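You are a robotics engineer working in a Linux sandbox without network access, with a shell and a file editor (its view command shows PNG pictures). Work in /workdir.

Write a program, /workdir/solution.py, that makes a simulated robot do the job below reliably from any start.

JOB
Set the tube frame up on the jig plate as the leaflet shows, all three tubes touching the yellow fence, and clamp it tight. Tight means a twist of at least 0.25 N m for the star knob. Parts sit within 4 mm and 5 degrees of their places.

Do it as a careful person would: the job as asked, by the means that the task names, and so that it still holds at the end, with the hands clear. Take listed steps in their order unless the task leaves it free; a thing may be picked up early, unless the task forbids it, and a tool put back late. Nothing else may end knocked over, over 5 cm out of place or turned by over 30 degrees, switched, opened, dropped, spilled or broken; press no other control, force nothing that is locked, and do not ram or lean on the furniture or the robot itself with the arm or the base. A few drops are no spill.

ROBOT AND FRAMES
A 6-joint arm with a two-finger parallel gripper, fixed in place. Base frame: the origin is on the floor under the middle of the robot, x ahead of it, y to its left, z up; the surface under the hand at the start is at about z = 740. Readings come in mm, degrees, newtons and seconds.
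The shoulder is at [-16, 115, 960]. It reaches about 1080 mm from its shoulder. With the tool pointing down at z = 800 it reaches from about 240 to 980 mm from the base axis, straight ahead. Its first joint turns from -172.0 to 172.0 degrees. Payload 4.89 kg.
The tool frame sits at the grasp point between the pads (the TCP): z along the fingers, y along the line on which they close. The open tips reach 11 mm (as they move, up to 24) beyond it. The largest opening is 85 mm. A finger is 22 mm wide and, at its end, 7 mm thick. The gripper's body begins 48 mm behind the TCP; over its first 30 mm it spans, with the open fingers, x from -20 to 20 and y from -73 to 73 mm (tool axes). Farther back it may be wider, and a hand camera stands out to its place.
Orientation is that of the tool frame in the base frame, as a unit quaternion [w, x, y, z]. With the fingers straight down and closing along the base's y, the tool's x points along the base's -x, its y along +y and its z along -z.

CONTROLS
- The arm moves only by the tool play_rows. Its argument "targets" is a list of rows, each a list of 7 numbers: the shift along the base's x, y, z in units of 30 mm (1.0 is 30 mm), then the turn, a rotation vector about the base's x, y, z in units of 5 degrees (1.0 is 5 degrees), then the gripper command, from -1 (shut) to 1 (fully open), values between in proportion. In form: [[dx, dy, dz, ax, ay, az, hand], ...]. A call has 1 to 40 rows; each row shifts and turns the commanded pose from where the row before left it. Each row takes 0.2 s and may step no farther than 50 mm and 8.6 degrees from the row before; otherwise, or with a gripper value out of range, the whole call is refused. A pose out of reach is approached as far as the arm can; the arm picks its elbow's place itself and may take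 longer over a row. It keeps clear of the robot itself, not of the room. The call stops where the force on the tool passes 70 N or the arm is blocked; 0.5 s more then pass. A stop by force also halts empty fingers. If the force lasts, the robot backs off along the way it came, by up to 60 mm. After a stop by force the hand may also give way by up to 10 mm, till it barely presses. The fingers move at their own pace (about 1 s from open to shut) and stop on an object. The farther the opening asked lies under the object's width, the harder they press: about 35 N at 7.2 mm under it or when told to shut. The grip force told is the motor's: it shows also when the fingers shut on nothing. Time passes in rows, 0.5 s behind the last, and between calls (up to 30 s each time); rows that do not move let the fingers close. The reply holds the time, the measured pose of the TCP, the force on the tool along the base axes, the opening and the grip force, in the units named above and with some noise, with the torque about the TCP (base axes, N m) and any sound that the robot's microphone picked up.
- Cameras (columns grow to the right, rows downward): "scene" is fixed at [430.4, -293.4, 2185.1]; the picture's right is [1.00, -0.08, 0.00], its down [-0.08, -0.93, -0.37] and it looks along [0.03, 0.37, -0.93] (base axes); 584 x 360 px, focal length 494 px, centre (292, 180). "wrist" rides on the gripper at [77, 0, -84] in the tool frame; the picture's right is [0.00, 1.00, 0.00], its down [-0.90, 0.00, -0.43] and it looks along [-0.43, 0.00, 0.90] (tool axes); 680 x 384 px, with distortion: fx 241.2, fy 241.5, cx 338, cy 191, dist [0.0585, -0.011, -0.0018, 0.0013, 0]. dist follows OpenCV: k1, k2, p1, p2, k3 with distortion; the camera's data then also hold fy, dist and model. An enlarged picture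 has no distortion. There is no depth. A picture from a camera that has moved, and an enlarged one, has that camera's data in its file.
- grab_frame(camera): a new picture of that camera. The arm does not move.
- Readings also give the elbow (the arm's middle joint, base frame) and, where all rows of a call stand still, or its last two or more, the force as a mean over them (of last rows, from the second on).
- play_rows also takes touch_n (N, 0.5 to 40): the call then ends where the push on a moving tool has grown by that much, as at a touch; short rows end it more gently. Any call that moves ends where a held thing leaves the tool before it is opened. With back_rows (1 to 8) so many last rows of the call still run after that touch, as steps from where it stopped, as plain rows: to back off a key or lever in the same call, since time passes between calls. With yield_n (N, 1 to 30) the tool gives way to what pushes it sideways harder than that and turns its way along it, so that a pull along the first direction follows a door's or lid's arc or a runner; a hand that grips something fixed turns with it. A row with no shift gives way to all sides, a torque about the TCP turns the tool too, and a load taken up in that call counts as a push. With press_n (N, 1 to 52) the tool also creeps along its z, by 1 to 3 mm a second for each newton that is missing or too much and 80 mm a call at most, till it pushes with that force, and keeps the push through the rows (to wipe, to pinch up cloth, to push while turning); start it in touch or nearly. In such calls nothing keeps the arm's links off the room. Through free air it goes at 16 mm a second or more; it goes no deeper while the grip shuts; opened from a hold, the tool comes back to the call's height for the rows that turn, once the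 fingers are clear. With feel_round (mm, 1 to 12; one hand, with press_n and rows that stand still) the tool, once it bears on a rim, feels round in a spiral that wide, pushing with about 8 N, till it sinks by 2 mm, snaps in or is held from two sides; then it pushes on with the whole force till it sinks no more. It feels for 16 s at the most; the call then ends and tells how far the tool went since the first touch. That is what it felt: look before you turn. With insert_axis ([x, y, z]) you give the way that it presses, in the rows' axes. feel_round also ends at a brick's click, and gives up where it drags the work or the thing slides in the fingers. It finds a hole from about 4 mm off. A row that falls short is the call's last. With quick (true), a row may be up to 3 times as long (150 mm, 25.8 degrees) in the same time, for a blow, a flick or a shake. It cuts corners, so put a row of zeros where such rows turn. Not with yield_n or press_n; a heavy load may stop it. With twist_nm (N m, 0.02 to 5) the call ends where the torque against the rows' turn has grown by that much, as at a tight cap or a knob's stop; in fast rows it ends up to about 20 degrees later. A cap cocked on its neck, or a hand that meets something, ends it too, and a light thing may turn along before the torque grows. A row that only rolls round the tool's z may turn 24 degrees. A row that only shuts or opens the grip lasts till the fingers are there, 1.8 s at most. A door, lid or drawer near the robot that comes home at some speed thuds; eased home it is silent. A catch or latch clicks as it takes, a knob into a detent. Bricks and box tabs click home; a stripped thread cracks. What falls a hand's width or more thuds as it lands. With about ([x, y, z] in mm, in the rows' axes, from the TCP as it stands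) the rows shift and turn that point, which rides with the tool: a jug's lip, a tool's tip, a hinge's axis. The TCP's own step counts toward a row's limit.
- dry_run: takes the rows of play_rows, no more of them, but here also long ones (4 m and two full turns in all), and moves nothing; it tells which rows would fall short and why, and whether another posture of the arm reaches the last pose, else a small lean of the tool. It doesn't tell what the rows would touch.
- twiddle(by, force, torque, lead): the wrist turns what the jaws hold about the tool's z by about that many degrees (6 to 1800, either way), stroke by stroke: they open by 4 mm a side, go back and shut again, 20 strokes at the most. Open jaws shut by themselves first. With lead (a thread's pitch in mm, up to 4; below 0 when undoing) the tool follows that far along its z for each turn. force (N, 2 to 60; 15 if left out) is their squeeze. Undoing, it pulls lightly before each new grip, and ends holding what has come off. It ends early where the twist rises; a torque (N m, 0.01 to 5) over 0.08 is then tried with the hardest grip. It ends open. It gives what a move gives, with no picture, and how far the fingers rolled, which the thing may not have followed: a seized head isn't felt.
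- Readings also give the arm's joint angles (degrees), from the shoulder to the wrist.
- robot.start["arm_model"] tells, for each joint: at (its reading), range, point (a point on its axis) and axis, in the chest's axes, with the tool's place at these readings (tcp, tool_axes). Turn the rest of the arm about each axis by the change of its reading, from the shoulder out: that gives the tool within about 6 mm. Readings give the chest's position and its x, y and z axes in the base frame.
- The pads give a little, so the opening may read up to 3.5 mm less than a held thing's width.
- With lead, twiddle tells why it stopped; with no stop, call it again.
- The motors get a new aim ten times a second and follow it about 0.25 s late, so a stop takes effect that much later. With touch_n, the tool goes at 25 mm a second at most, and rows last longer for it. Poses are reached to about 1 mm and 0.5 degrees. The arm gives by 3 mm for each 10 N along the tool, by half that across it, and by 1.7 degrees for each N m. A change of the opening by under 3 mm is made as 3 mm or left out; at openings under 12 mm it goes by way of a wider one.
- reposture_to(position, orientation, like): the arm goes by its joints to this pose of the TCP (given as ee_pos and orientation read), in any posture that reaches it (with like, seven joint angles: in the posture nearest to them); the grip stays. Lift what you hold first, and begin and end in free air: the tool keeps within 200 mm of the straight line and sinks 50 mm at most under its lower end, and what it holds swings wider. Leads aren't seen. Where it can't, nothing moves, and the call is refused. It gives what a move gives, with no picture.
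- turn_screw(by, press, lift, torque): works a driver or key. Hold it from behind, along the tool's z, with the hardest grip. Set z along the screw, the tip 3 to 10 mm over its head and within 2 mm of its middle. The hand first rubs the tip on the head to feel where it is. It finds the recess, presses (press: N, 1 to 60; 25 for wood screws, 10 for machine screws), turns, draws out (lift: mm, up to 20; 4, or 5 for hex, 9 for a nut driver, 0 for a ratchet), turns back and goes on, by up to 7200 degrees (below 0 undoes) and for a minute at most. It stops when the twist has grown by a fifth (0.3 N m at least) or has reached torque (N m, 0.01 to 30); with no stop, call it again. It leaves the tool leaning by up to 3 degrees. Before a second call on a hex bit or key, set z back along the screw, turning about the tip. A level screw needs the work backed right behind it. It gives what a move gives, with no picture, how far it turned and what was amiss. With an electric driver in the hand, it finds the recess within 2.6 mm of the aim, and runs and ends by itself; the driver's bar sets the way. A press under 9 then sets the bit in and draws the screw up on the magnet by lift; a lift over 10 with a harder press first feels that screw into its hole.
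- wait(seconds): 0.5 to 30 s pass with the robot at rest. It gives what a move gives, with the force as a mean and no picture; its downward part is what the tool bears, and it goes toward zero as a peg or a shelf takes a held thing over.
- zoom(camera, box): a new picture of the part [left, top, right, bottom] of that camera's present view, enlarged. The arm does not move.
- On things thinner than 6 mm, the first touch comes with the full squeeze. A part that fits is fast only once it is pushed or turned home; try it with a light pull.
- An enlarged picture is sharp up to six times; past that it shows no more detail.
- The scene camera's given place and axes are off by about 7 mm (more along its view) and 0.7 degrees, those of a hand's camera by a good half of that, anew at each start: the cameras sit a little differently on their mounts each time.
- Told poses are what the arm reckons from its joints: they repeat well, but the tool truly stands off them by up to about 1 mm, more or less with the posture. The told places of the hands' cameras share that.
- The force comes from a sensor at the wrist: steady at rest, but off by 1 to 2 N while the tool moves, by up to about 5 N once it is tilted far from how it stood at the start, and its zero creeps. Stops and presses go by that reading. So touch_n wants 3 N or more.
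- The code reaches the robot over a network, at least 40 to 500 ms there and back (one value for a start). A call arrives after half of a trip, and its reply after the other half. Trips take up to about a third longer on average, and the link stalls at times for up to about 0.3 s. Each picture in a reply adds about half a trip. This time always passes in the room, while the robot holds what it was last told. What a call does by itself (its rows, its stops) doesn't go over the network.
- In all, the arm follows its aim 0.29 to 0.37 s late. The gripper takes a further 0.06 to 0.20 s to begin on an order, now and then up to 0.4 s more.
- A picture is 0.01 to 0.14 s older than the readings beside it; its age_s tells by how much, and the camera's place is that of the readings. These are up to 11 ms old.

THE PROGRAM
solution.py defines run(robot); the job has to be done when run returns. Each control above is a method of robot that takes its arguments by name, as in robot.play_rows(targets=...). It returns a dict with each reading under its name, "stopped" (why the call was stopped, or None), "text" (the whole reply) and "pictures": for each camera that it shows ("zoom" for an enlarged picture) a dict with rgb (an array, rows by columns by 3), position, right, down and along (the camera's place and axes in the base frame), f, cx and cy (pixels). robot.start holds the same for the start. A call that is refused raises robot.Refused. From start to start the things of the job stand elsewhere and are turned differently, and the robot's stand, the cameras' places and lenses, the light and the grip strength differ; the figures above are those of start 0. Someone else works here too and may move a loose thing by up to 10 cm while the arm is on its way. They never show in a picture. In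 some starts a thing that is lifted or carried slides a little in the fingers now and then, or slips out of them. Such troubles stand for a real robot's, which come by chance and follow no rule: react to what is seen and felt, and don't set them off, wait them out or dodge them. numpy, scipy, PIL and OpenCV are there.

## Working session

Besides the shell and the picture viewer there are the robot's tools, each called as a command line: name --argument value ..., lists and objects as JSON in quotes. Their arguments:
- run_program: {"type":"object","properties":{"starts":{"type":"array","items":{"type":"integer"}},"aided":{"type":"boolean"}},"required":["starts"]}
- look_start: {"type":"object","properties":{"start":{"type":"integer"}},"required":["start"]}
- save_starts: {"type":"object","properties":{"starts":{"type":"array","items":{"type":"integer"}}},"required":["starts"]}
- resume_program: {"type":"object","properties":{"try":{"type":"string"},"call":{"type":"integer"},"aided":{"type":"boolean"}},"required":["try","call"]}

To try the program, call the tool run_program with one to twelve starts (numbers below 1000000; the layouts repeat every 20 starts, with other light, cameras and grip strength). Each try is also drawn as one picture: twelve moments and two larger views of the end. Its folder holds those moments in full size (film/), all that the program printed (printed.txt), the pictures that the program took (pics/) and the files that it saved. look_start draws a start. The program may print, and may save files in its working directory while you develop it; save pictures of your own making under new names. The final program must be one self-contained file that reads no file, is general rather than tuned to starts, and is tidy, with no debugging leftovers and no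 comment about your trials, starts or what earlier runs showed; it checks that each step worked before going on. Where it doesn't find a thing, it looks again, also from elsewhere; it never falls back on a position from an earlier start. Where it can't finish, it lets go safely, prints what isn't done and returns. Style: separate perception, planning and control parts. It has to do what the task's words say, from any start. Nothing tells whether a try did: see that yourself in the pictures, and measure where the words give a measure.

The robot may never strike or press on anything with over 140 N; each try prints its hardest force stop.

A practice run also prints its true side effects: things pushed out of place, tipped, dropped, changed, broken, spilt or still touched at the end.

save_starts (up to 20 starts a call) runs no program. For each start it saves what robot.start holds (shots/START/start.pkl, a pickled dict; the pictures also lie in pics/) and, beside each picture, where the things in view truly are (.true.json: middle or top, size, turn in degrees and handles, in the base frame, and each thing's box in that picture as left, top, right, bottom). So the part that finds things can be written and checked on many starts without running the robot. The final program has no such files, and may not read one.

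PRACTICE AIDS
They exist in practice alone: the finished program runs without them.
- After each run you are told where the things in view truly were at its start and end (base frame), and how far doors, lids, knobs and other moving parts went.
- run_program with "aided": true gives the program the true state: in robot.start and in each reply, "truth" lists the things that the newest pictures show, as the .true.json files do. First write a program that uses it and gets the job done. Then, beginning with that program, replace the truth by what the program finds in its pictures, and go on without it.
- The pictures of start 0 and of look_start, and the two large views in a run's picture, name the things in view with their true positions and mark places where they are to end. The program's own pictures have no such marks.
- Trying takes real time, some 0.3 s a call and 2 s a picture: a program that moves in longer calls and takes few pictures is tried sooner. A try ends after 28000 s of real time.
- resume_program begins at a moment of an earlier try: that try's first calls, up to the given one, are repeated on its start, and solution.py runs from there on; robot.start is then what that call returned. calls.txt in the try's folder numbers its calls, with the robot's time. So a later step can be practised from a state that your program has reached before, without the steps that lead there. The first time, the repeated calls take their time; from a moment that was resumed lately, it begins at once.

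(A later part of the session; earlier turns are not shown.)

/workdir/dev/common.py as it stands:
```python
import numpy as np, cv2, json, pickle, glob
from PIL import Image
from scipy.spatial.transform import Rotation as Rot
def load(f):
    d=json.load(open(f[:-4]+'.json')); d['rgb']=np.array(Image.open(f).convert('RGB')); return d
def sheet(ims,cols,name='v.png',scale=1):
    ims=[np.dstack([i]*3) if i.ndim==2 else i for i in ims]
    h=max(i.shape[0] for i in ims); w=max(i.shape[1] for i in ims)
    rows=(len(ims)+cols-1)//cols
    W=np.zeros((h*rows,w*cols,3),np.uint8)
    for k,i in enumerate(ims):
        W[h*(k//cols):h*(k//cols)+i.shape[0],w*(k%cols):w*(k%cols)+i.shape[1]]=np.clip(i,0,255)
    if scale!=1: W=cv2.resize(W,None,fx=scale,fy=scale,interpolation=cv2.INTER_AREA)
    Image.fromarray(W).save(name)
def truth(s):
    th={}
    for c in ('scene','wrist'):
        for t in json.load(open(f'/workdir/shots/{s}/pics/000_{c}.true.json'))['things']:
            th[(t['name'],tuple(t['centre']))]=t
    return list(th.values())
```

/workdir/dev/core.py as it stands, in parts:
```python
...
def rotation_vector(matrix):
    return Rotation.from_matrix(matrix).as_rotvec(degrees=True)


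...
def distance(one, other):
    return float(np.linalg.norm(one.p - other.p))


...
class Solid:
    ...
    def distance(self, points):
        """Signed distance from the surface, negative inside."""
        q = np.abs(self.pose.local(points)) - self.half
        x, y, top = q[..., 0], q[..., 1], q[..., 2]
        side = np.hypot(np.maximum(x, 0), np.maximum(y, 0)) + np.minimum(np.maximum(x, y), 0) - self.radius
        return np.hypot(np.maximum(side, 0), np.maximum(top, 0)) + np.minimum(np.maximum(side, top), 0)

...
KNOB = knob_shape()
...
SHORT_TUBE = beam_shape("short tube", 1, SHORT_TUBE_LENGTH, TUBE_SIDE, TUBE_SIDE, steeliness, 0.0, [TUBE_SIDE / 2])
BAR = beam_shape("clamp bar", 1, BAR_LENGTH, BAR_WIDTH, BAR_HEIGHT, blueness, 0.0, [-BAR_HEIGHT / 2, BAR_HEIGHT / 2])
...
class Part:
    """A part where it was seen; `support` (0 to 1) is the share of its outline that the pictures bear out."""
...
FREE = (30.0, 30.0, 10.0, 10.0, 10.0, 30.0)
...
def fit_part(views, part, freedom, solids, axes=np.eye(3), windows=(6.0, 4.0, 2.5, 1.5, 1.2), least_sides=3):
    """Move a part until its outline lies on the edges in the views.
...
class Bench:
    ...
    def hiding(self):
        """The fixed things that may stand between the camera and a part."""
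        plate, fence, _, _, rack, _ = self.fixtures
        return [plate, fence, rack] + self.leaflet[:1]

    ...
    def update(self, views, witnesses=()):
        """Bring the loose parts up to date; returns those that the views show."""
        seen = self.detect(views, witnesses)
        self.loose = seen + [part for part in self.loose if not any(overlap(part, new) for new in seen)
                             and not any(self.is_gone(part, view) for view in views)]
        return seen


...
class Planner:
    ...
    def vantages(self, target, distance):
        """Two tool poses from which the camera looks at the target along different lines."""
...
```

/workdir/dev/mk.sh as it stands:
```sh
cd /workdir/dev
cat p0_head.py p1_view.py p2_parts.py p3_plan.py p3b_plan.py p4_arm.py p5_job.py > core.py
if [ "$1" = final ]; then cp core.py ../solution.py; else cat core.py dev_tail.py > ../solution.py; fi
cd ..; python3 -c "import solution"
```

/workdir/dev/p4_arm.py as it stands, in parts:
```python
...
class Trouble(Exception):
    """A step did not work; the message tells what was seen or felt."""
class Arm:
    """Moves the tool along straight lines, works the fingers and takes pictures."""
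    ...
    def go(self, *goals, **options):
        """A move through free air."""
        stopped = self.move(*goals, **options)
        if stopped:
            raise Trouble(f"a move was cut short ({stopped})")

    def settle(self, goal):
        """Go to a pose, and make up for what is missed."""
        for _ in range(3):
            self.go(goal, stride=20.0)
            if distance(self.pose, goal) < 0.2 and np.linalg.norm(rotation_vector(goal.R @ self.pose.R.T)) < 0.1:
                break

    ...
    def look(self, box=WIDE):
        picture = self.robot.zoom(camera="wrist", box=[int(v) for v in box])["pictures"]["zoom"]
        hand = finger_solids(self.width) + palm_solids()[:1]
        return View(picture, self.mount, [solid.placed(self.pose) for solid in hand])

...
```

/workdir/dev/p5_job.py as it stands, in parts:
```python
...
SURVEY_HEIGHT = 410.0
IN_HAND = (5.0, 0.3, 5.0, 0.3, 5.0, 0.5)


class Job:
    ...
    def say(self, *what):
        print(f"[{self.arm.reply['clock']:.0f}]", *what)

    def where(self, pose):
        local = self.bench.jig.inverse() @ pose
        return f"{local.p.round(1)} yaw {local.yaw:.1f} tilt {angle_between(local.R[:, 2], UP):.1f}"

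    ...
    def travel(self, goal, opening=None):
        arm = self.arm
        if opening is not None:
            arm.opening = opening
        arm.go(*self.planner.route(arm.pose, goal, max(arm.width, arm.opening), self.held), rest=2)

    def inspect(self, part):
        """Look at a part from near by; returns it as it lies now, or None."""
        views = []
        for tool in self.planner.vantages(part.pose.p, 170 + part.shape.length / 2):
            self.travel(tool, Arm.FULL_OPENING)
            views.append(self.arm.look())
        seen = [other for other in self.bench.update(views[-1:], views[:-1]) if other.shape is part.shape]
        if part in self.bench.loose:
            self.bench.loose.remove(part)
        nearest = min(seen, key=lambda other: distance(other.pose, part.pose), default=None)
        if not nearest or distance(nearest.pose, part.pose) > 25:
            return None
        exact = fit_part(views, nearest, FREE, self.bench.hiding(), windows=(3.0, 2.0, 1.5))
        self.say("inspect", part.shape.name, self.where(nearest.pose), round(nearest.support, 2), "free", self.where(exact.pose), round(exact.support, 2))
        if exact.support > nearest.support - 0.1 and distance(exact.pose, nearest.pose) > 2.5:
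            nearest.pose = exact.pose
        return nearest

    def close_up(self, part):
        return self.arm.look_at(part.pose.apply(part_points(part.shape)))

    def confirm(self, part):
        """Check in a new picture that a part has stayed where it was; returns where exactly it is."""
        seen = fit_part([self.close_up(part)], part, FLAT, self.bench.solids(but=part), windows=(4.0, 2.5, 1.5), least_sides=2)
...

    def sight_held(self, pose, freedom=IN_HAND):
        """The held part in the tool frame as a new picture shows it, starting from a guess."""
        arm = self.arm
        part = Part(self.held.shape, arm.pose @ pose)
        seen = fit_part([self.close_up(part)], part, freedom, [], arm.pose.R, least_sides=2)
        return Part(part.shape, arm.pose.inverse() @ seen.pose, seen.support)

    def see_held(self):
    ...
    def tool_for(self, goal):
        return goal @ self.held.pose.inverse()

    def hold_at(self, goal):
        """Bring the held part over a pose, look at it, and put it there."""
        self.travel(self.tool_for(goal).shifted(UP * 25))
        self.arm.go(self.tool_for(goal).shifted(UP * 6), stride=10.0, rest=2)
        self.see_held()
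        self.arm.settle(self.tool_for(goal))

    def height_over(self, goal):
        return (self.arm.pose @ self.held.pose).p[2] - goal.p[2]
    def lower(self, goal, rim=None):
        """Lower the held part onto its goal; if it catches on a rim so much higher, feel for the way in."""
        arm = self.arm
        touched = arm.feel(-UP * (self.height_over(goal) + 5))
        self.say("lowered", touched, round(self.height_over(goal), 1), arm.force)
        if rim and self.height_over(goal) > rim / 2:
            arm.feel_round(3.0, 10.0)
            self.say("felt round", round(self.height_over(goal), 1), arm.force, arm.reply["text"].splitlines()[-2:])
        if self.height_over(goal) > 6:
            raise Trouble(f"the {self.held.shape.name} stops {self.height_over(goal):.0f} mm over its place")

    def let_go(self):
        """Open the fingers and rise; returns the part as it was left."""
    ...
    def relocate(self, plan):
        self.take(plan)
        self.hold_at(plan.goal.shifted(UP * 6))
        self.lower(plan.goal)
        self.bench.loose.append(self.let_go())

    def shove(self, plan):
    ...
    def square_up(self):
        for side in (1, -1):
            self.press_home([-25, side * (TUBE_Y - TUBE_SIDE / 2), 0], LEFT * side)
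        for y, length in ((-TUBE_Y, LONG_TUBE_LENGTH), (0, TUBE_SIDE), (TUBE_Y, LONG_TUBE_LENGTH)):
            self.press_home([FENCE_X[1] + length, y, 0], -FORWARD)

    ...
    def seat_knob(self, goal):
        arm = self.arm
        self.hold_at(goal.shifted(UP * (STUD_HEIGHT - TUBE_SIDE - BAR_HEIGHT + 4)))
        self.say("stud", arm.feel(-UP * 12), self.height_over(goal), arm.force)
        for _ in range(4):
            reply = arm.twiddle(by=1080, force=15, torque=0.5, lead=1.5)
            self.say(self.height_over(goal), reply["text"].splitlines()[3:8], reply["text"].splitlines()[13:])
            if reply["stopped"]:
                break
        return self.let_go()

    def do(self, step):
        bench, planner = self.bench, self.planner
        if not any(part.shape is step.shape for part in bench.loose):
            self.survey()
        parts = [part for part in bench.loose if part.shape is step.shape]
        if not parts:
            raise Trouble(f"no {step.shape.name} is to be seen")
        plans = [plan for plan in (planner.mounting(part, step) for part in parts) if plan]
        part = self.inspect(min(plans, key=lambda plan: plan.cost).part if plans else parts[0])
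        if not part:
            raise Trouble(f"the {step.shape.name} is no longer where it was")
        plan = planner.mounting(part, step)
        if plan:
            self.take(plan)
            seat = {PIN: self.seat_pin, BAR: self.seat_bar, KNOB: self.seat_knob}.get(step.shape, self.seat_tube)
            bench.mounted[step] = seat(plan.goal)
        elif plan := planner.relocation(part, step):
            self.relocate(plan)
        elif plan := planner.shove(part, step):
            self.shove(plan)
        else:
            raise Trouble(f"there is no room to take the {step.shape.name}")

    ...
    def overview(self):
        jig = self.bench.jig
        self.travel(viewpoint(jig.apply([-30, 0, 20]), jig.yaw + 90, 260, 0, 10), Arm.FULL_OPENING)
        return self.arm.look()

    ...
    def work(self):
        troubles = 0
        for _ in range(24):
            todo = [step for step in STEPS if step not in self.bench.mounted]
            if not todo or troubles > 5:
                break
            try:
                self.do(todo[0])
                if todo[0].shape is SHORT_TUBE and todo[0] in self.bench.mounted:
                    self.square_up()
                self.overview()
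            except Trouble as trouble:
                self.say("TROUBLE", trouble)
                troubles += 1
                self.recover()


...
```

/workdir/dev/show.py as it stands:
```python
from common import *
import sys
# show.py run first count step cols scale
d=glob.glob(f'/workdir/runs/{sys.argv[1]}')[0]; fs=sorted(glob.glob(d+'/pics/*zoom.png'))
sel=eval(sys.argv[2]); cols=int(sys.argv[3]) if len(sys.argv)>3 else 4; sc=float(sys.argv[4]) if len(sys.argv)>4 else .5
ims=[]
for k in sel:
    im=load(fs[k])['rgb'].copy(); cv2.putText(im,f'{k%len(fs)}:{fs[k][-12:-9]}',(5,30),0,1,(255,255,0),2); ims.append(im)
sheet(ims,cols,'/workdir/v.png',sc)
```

```bash
cd /workdir/runs/015_start2; grep -v "confirm\|inspect\|shut" printed.txt | cut -c1-260
```

```text
[32] jig [548.  237.6 764. ] -45.01 7 0.13
[54] survey [('st', 0.97), ('st', 0.96), ('lo', 0.95), ('st', 0.95), ('cl', 0.95), ('lo', 0.95), ('st', 0.95), ('sh', 0.89), ('st', 0.85)]
[54] == step 0 stop pin call 29
[92] ref [-0.3  0.2  0.3] [-0.  -0.5 -0. ] 0.84
[94] held [-0.7  0.1  0.7] [ 0.   1.9 -0. ] 0.78 1.5 24.4
[101] held [ 0.3 -0.3 -0.6] [-0.  -2.8 -0. ] 0.69 1.5 24.4
[109] lowered True -0.3 [0.9 0.5 1. ]
[112] left [-74.3 100.1  11.7] yaw 75.1 tilt 0.3
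[115] == step 1 stop pin call 53
[135] ref [-0.   0.2  0.2] [-0. -2. -0.] 0.79
[138] held [-0.5 -0.   0.8] [-0.  -0.5 -0. ] 0.77 1.1 24.4
[144] held [-0.2 -0.1 -0.4] [-0.  -0.2 -0. ] 0.74 0.5 24.4
[150] lowered True 12.4 [-0.4 -0.2 -0.2]
[156] felt round 0.3 [0.3 1.4 0. ] ['chest axes: [[1.0, 0.0, 0.0], [0.0, 1.0, 0.0], [0.0, 0.0, 1.0]]', 'stopped in row 2: it sank and bears again, or is held from two sides; the commanded pose is now the measured one']
[160] left [25.1 98.8 12.3] yaw 75.6 tilt 1.5
[162] == step 2 stop pin call 78
[184] ref [0.2 0.1 0. ] [-0.  -0.9 -0. ] 0.8
[186] held [ 0.1 -0.1  0.2] [-0. -0. -0.] 0.82 0.3 24.9
[191] held [ 0.4  0.  -0.4] [-0.1 -1.1 -0. ] 0.62 0.9 24.9
[199] lowered True -0.3 [ 0.  -0.8  1.5]
[202] left [-74.5 -99.8  11.7] yaw 75.3 tilt 0.1
[205] == step 3 stop pin call 102
[225] ref [-0.4  0.3  0.6] [-0.  -1.4 -0. ] 0.69
[227] held [ 0.2 -0.2 -0.8] [ 0.   1.9 -0. ] 0.63 1.4 24.9
[232] held [0.5 0.1 0.5] [-0.  -1.2 -0. ] 0.79 1.1 24.9
[240] lowered True 0.6 [0.2 0.2 0.7]
[243] left [  25.2 -100.3   12.6] yaw 14.7 tilt 0.1
[246] == step 4 long tube call 126
[266] ref [-0.1 -0.1  0.4] [-0.  -0.2 -0.2] 0.96
[268] held [0.3 0.5 0.1] [0.1 0.  0.1] 0.96 0.8 30.0
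[275] held [ 0.1  0.3 -0.4] [ 0.1 -0.   0.1] 0.94 0.7 30.0
[284] lowered True -0.2 [-0.1  0.2 -1. ]
[287] pins True [-30.5  72.3  14.9] yaw -0.0 tilt 0.1 [-1.7 -1.   0.2]
[289] fence True [-35.8  72.2  15.5] yaw -0.0 tilt 0.1 [ 0.5 -1.  -1.6]
[292] left [-35.8  72.2  15.5] yaw -0.0 tilt 0.1
[296] == step 5 long tube call 153
[319] ref [-0.6 -0.4  0.9] [-0.1  0.3 -0.3] 0.95
[321] held [0.4 0.3 0.4] [ 0.1  0.3 -0. ] 0.93 0.9 30.0
[323] TROUBLE a move was cut short (stopped in row 4: the held thing left the tool; the commanded pose is now the measured one)
[327] left [-315.6   56.9   89.6] yaw 169.2 tilt 0.0
[327] == step 5 long tube call 169
[335] TROUBLE the long tube is no longer where it was
[342] == step 5 long tube call 175
[362] ref [-0.2 -0.3  0.8] [-0.1  0.3 -0.2] 0.96
[365] held [0.  0.  0.7] [ 0.   0.3 -0. ] 0.94 1.3 30.0
[374] held [-0.2  0.6  2. ] [ 0.1 -0.7  0.3] 0.93 3.5 30.0
[382] lowered True 1.1 [-0.3  0.4 -1.9]
[385] pins True [-31.1 -72.8  16.6] yaw -0.2 tilt 0.2 [ 0.8  1.8 -1.6]
[387] fence True [-36.  -72.5  16.6] yaw -0.1 tilt 0.6 [ 1.1  0.4 -2.2]
[390] left [-36.  -72.5  16.6] yaw -0.1 tilt 0.6
[395] == step 6 short tube call 202
[416] ref [-0.2  0.2  0.4] [ 0.  -0.1 -0.1] 0.96
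[418] held [-0.4 -0.1  0.3] [-0.  -0.3  0. ] 0.97 0.6 30.0
[421] TROUBLE a move was cut short (stopped in row 5: the held thing left the tool; the commanded pose is now the measured one)
[424] left [-258.3  -48.4   59.5] yaw 94.3 tilt 0.6
[424] == step 6 short tube call 218
[431] TROUBLE the short tube is no longer where it was
[437] == step 6 short tube call 224
[455] ref [-0.3  0.1  0.4] [ 0.  -0.1 -0.2] 0.96
[458] held [ 0.3  0.4 -0.2] [ 0.1 -0.1  0. ] 0.94 0.6 30.0
[463] held [ 0.2  0.5 -0.3] [0.1 0.1 0.1] 0.84 0.8 30.0
[472] lowered True -0.2 [0.3 0.7 0.9]
[475] fence True [-121.7    0.4   15.1] yaw 90.0 tilt 0.1 [ 1.4 -1.2 -1.3]
[479] left [-121.7    0.4   15.1] yaw 90.0 tilt 0.1
[488] pressed True 0.1 [-1.1 -0.4  0.2]
[498] pressed True -1.2 [1.4 1.6 0.2]
[511] pressed True 0.3 [1.1 0.3 0.1]
[522] pressed True 0.4 [ 0.9 -0.2  0.2]
[533] pressed True 0.6 [ 1.1  0.2 -0.4]
[539] == step 7 clamp bar call 270
[558] ref [-0.   0.6 -0.4] [ 0.1 -0.1  0.1] 0.95
[560] held [ 0.4 -0.3  0.9] [-0.   0.4 -0. ] 0.98 1.5 24.9
[566] held [-0.4 -0.1  3.2] [-0.   0.6 -0. ] 0.98 4.1 24.9
[575] lowered True -0.5 [ 0.   0.8 -1.4]
[578] left [-0.2 -0.  36.5] yaw -90.0 tilt 0.2
[582] == step 8 star knob call 294
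[601] ref [ 2.7  0.1 -2.4] [-0. -1. -0.] 0.24
[604] held [-2.4  0.4  2.4] [ 0.   2.2 -0. ] 0.47 4.2 37.5
[609] held [-0.2  0.1 -0.3] [ 0.   0.6 -0.1] 0.46 0.6 37.5
[616] stud True 9.205897963894472 [0.3 1.1 1. ]
[684] 4.877380547989674 ['ft_force: [0.4, 0.7, -0.3]', 'mean force: [0.31, 0.8, -0.27]', 'torque: [-0.09, 0.06, 0.0]', 'width: 55.7', 'gripper_force: 0.0'] ['strokes: 7']
[750] 0.17016934296998443 ['ft_force: [0.7, 0.8, 0.3]', 'mean force: [0.51, 0.69, 0.13]', 'torque: [-0.1, 0.11, 0.0]', 'width: 55.7', 'gripper_force: 0.1'] ['strokes: 6']
[798] -1.1904516237165126 ['ft_force: [0.8, 0.7, -0.1]', 'mean force: [0.69, 0.78, -0.01]', 'torque: [-0.11, 0.11, 0.0]', 'width: 55.7', 'gripper_force: 0.1'] ['strokes: 5', 'stopped: the twist at the wrist rose to the torque asked for']
[801] left [ 2.2  2.3 66.3] yaw 48.3 tilt 0.5
```

View /workdir/runs/015_start2/film.png

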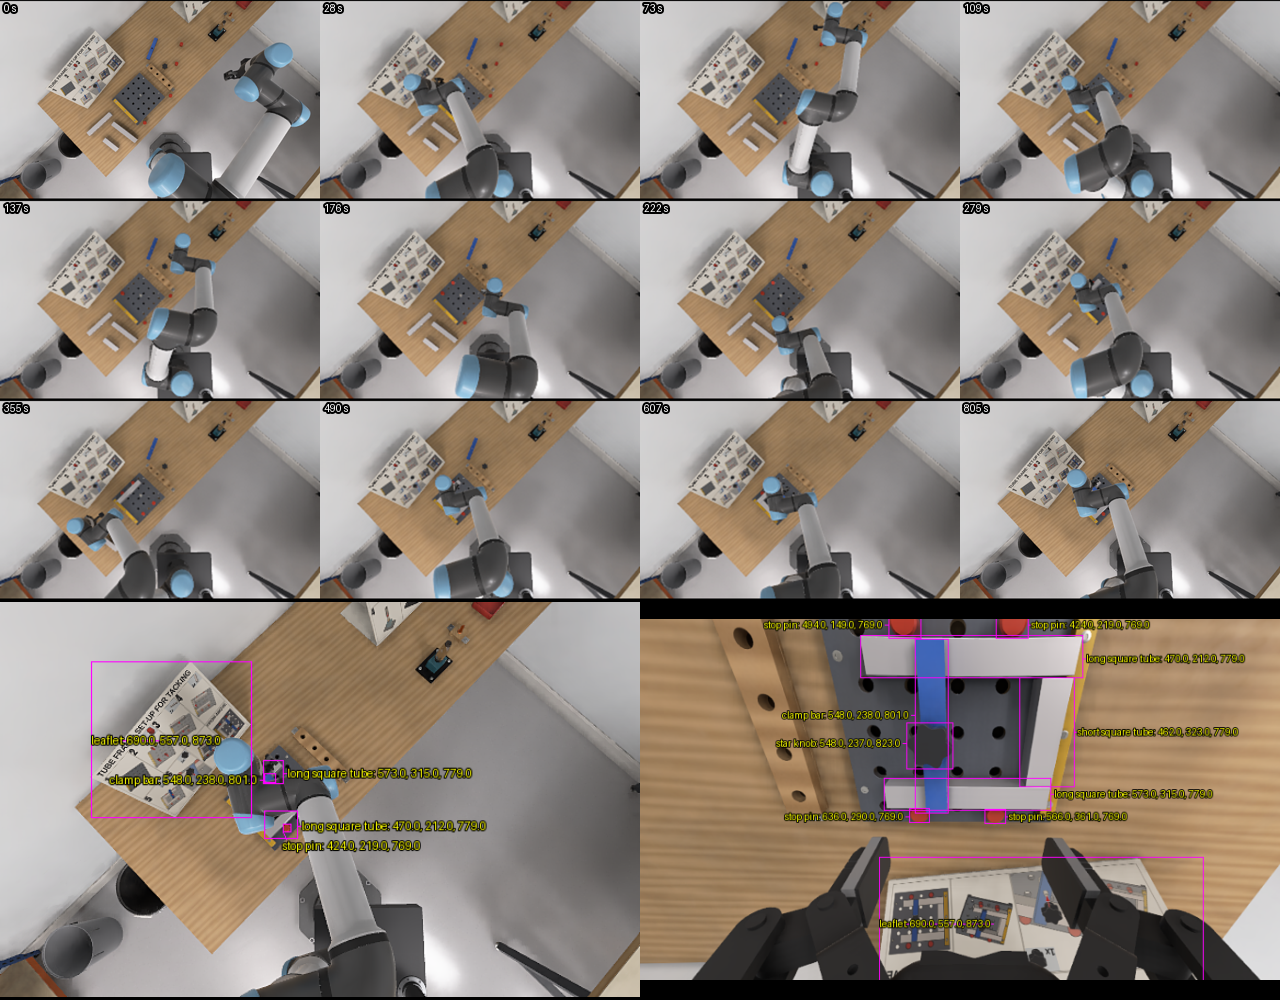

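```bash
cd /workdir/dev; ls ../runs/015_start2 | tr '\n' ' '; python3 show.py 015_start2 "[16,17,18,19,20,26,27,28,-14,-13,-12,-10,-5,-4,-3,-2]" 4 0.5; tail -12 ../runs/015_start2/calls.txt
```

```text
calls.txt film film.png pics printed.txt solution.py start.pkl state_029.pkl state_053.pkl state_078.pkl state_102.pkl state_126.pkl state_153.pkl state_169.pkl state_175.pkl state_202.pkl state_218.pkl state_224.pkl state_270.pkl state_294.pkl 310 609.6 s zoom
311 611.2 s play_rows
312 612.7 s play_rows
313 614.1 s play_rows
314 615.9 s play_rows
315 683.8 s twiddle
316 749.8 s twiddle
317 797.5 s twiddle
318 799.3 s play_rows
319 801.1 s play_rows
320 804.5 s play_rows
321 804.9 s zoom
```

View /workdir/v.png

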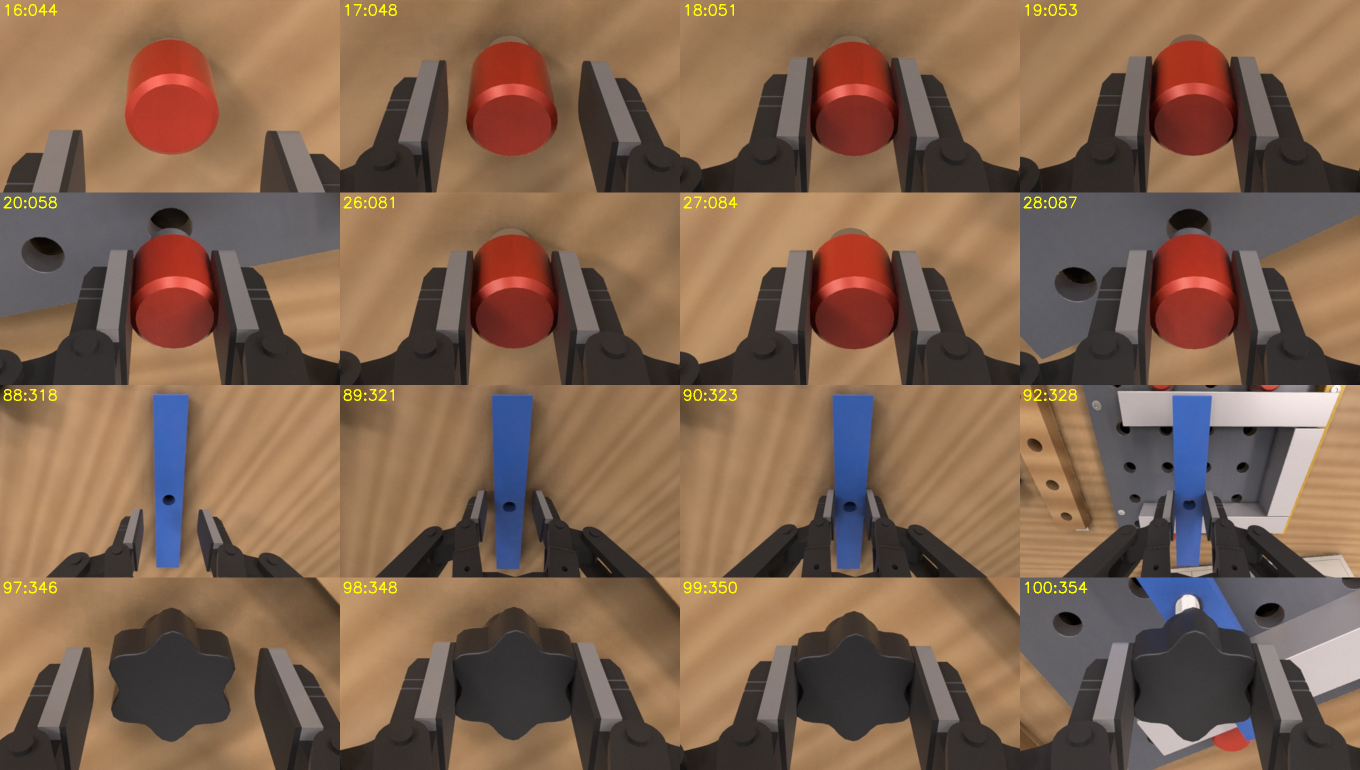

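```bash
cd /workdir/dev && python3 - <<'E'
s=open('p5_job.py').read()
s=s.replace("IN_HAND = (5.0, 0.3, 5.0, 0.3, 5.0, 0.5)\n","")
s=s.replace("def sight_held(self, pose, freedom=IN_HAND):","def sight_held(self, pose):")
s=s.replace('''        part = Part(self.held.shape, arm.pose @ pose)
''','''        part = Part(self.held.shape, arm.pose @ pose)
        leaning = abs(pose.R[2, 2]) < 0.99
        freedom = (3.0 if leaning else 0.1, 0.1, 5.0, 0.1, 0.2 if part.shape.is_round and not leaning else 5.0, 0.3)
''')
old=s[s.index('    def inspect(self'):s.index('    def close_up')]
new='''    def inspect(self, part):
        """Look at a part from near by, following it if it has moved; returns it as it lies now."""
        bench = self.bench
        for _ in range(3):
            views = []
            for tool in self.planner.vantages(part.pose.p, 170 + part.shape.length / 2):
                self.travel(tool, Arm.FULL_OPENING)
                views.append(self.arm.look())
            seen = [other for other in bench.update(views[-1:], views[:-1]) if other.shape is part.shape]
            if part in bench.loose:
                bench.loose.remove(part)
            if not seen:
                break
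            expected, part = part.pose, min(seen, key=lambda other: distance(other.pose, part.pose))
            exact = fit_part(views, part, FREE, bench.hiding(), windows=(3.0, 2.0, 1.5))
            self.say("inspect", part.shape.name, self.where(part.pose), round(part.support, 2), "free", self.where(exact.pose), round(exact.support, 2))
            if exact.support > part.support - 0.1 and distance(exact.pose, part.pose) > 2.5:
                part.pose = exact.pose
            if np.linalg.norm((part.pose.p - expected.p)[:2]) < 40:
                return part
        raise Trouble(f"the {part.shape.name} is no longer where it was")

'''
s=s.replace(old,new)
s=s.replace('''        if not part:
            raise Trouble(f"the {step.shape.name} is no longer where it was")
''','')
s=s.replace('''                    self.square_up()
                self.overview()
''','''                    self.square_up()
                if todo[0].shape in (SHORT_TUBE, BAR, KNOB):
                    self.overview()
''')
s=s.replace('''        self.arm.settle(self.tool_for(goal))
''','''        self.arm.settle(self.tool_for(goal))
        self.say("settled", (self.arm.pose.p - self.tool_for(goal).p).round(2), rotation_vector(self.arm.pose.R @ self.tool_for(goal).R.T).round(2))
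''')
s=s.replace('''            self.bench.loose.append(self.let_go())
        else:''','''            part = self.let_go()
            part.pose.p[2] = self.bench.table_z + 25
            self.bench.loose.append(part)
        else:''')
s=s.replace('arm.reply["text"].splitlines()[-2:])','arm.reply["stopped"][17:60])')
s=s.replace('''reply["text"].splitlines()[3:8], reply["text"].splitlines()[13:])''','''reply["text"].splitlines()[12:], self.where(arm.pose))''')
open('p5_job.py','w').write(s)
s=open('p4_arm.py').read()
s=s.replace("for _ in range(3):\n            self.go(goal, stride=20.0)","for _ in range(2):\n            self.go(goal, stride=20.0)")
open('p4_arm.py','w').write(s)
E
sh mk.sh
```

```text
(no output)
```

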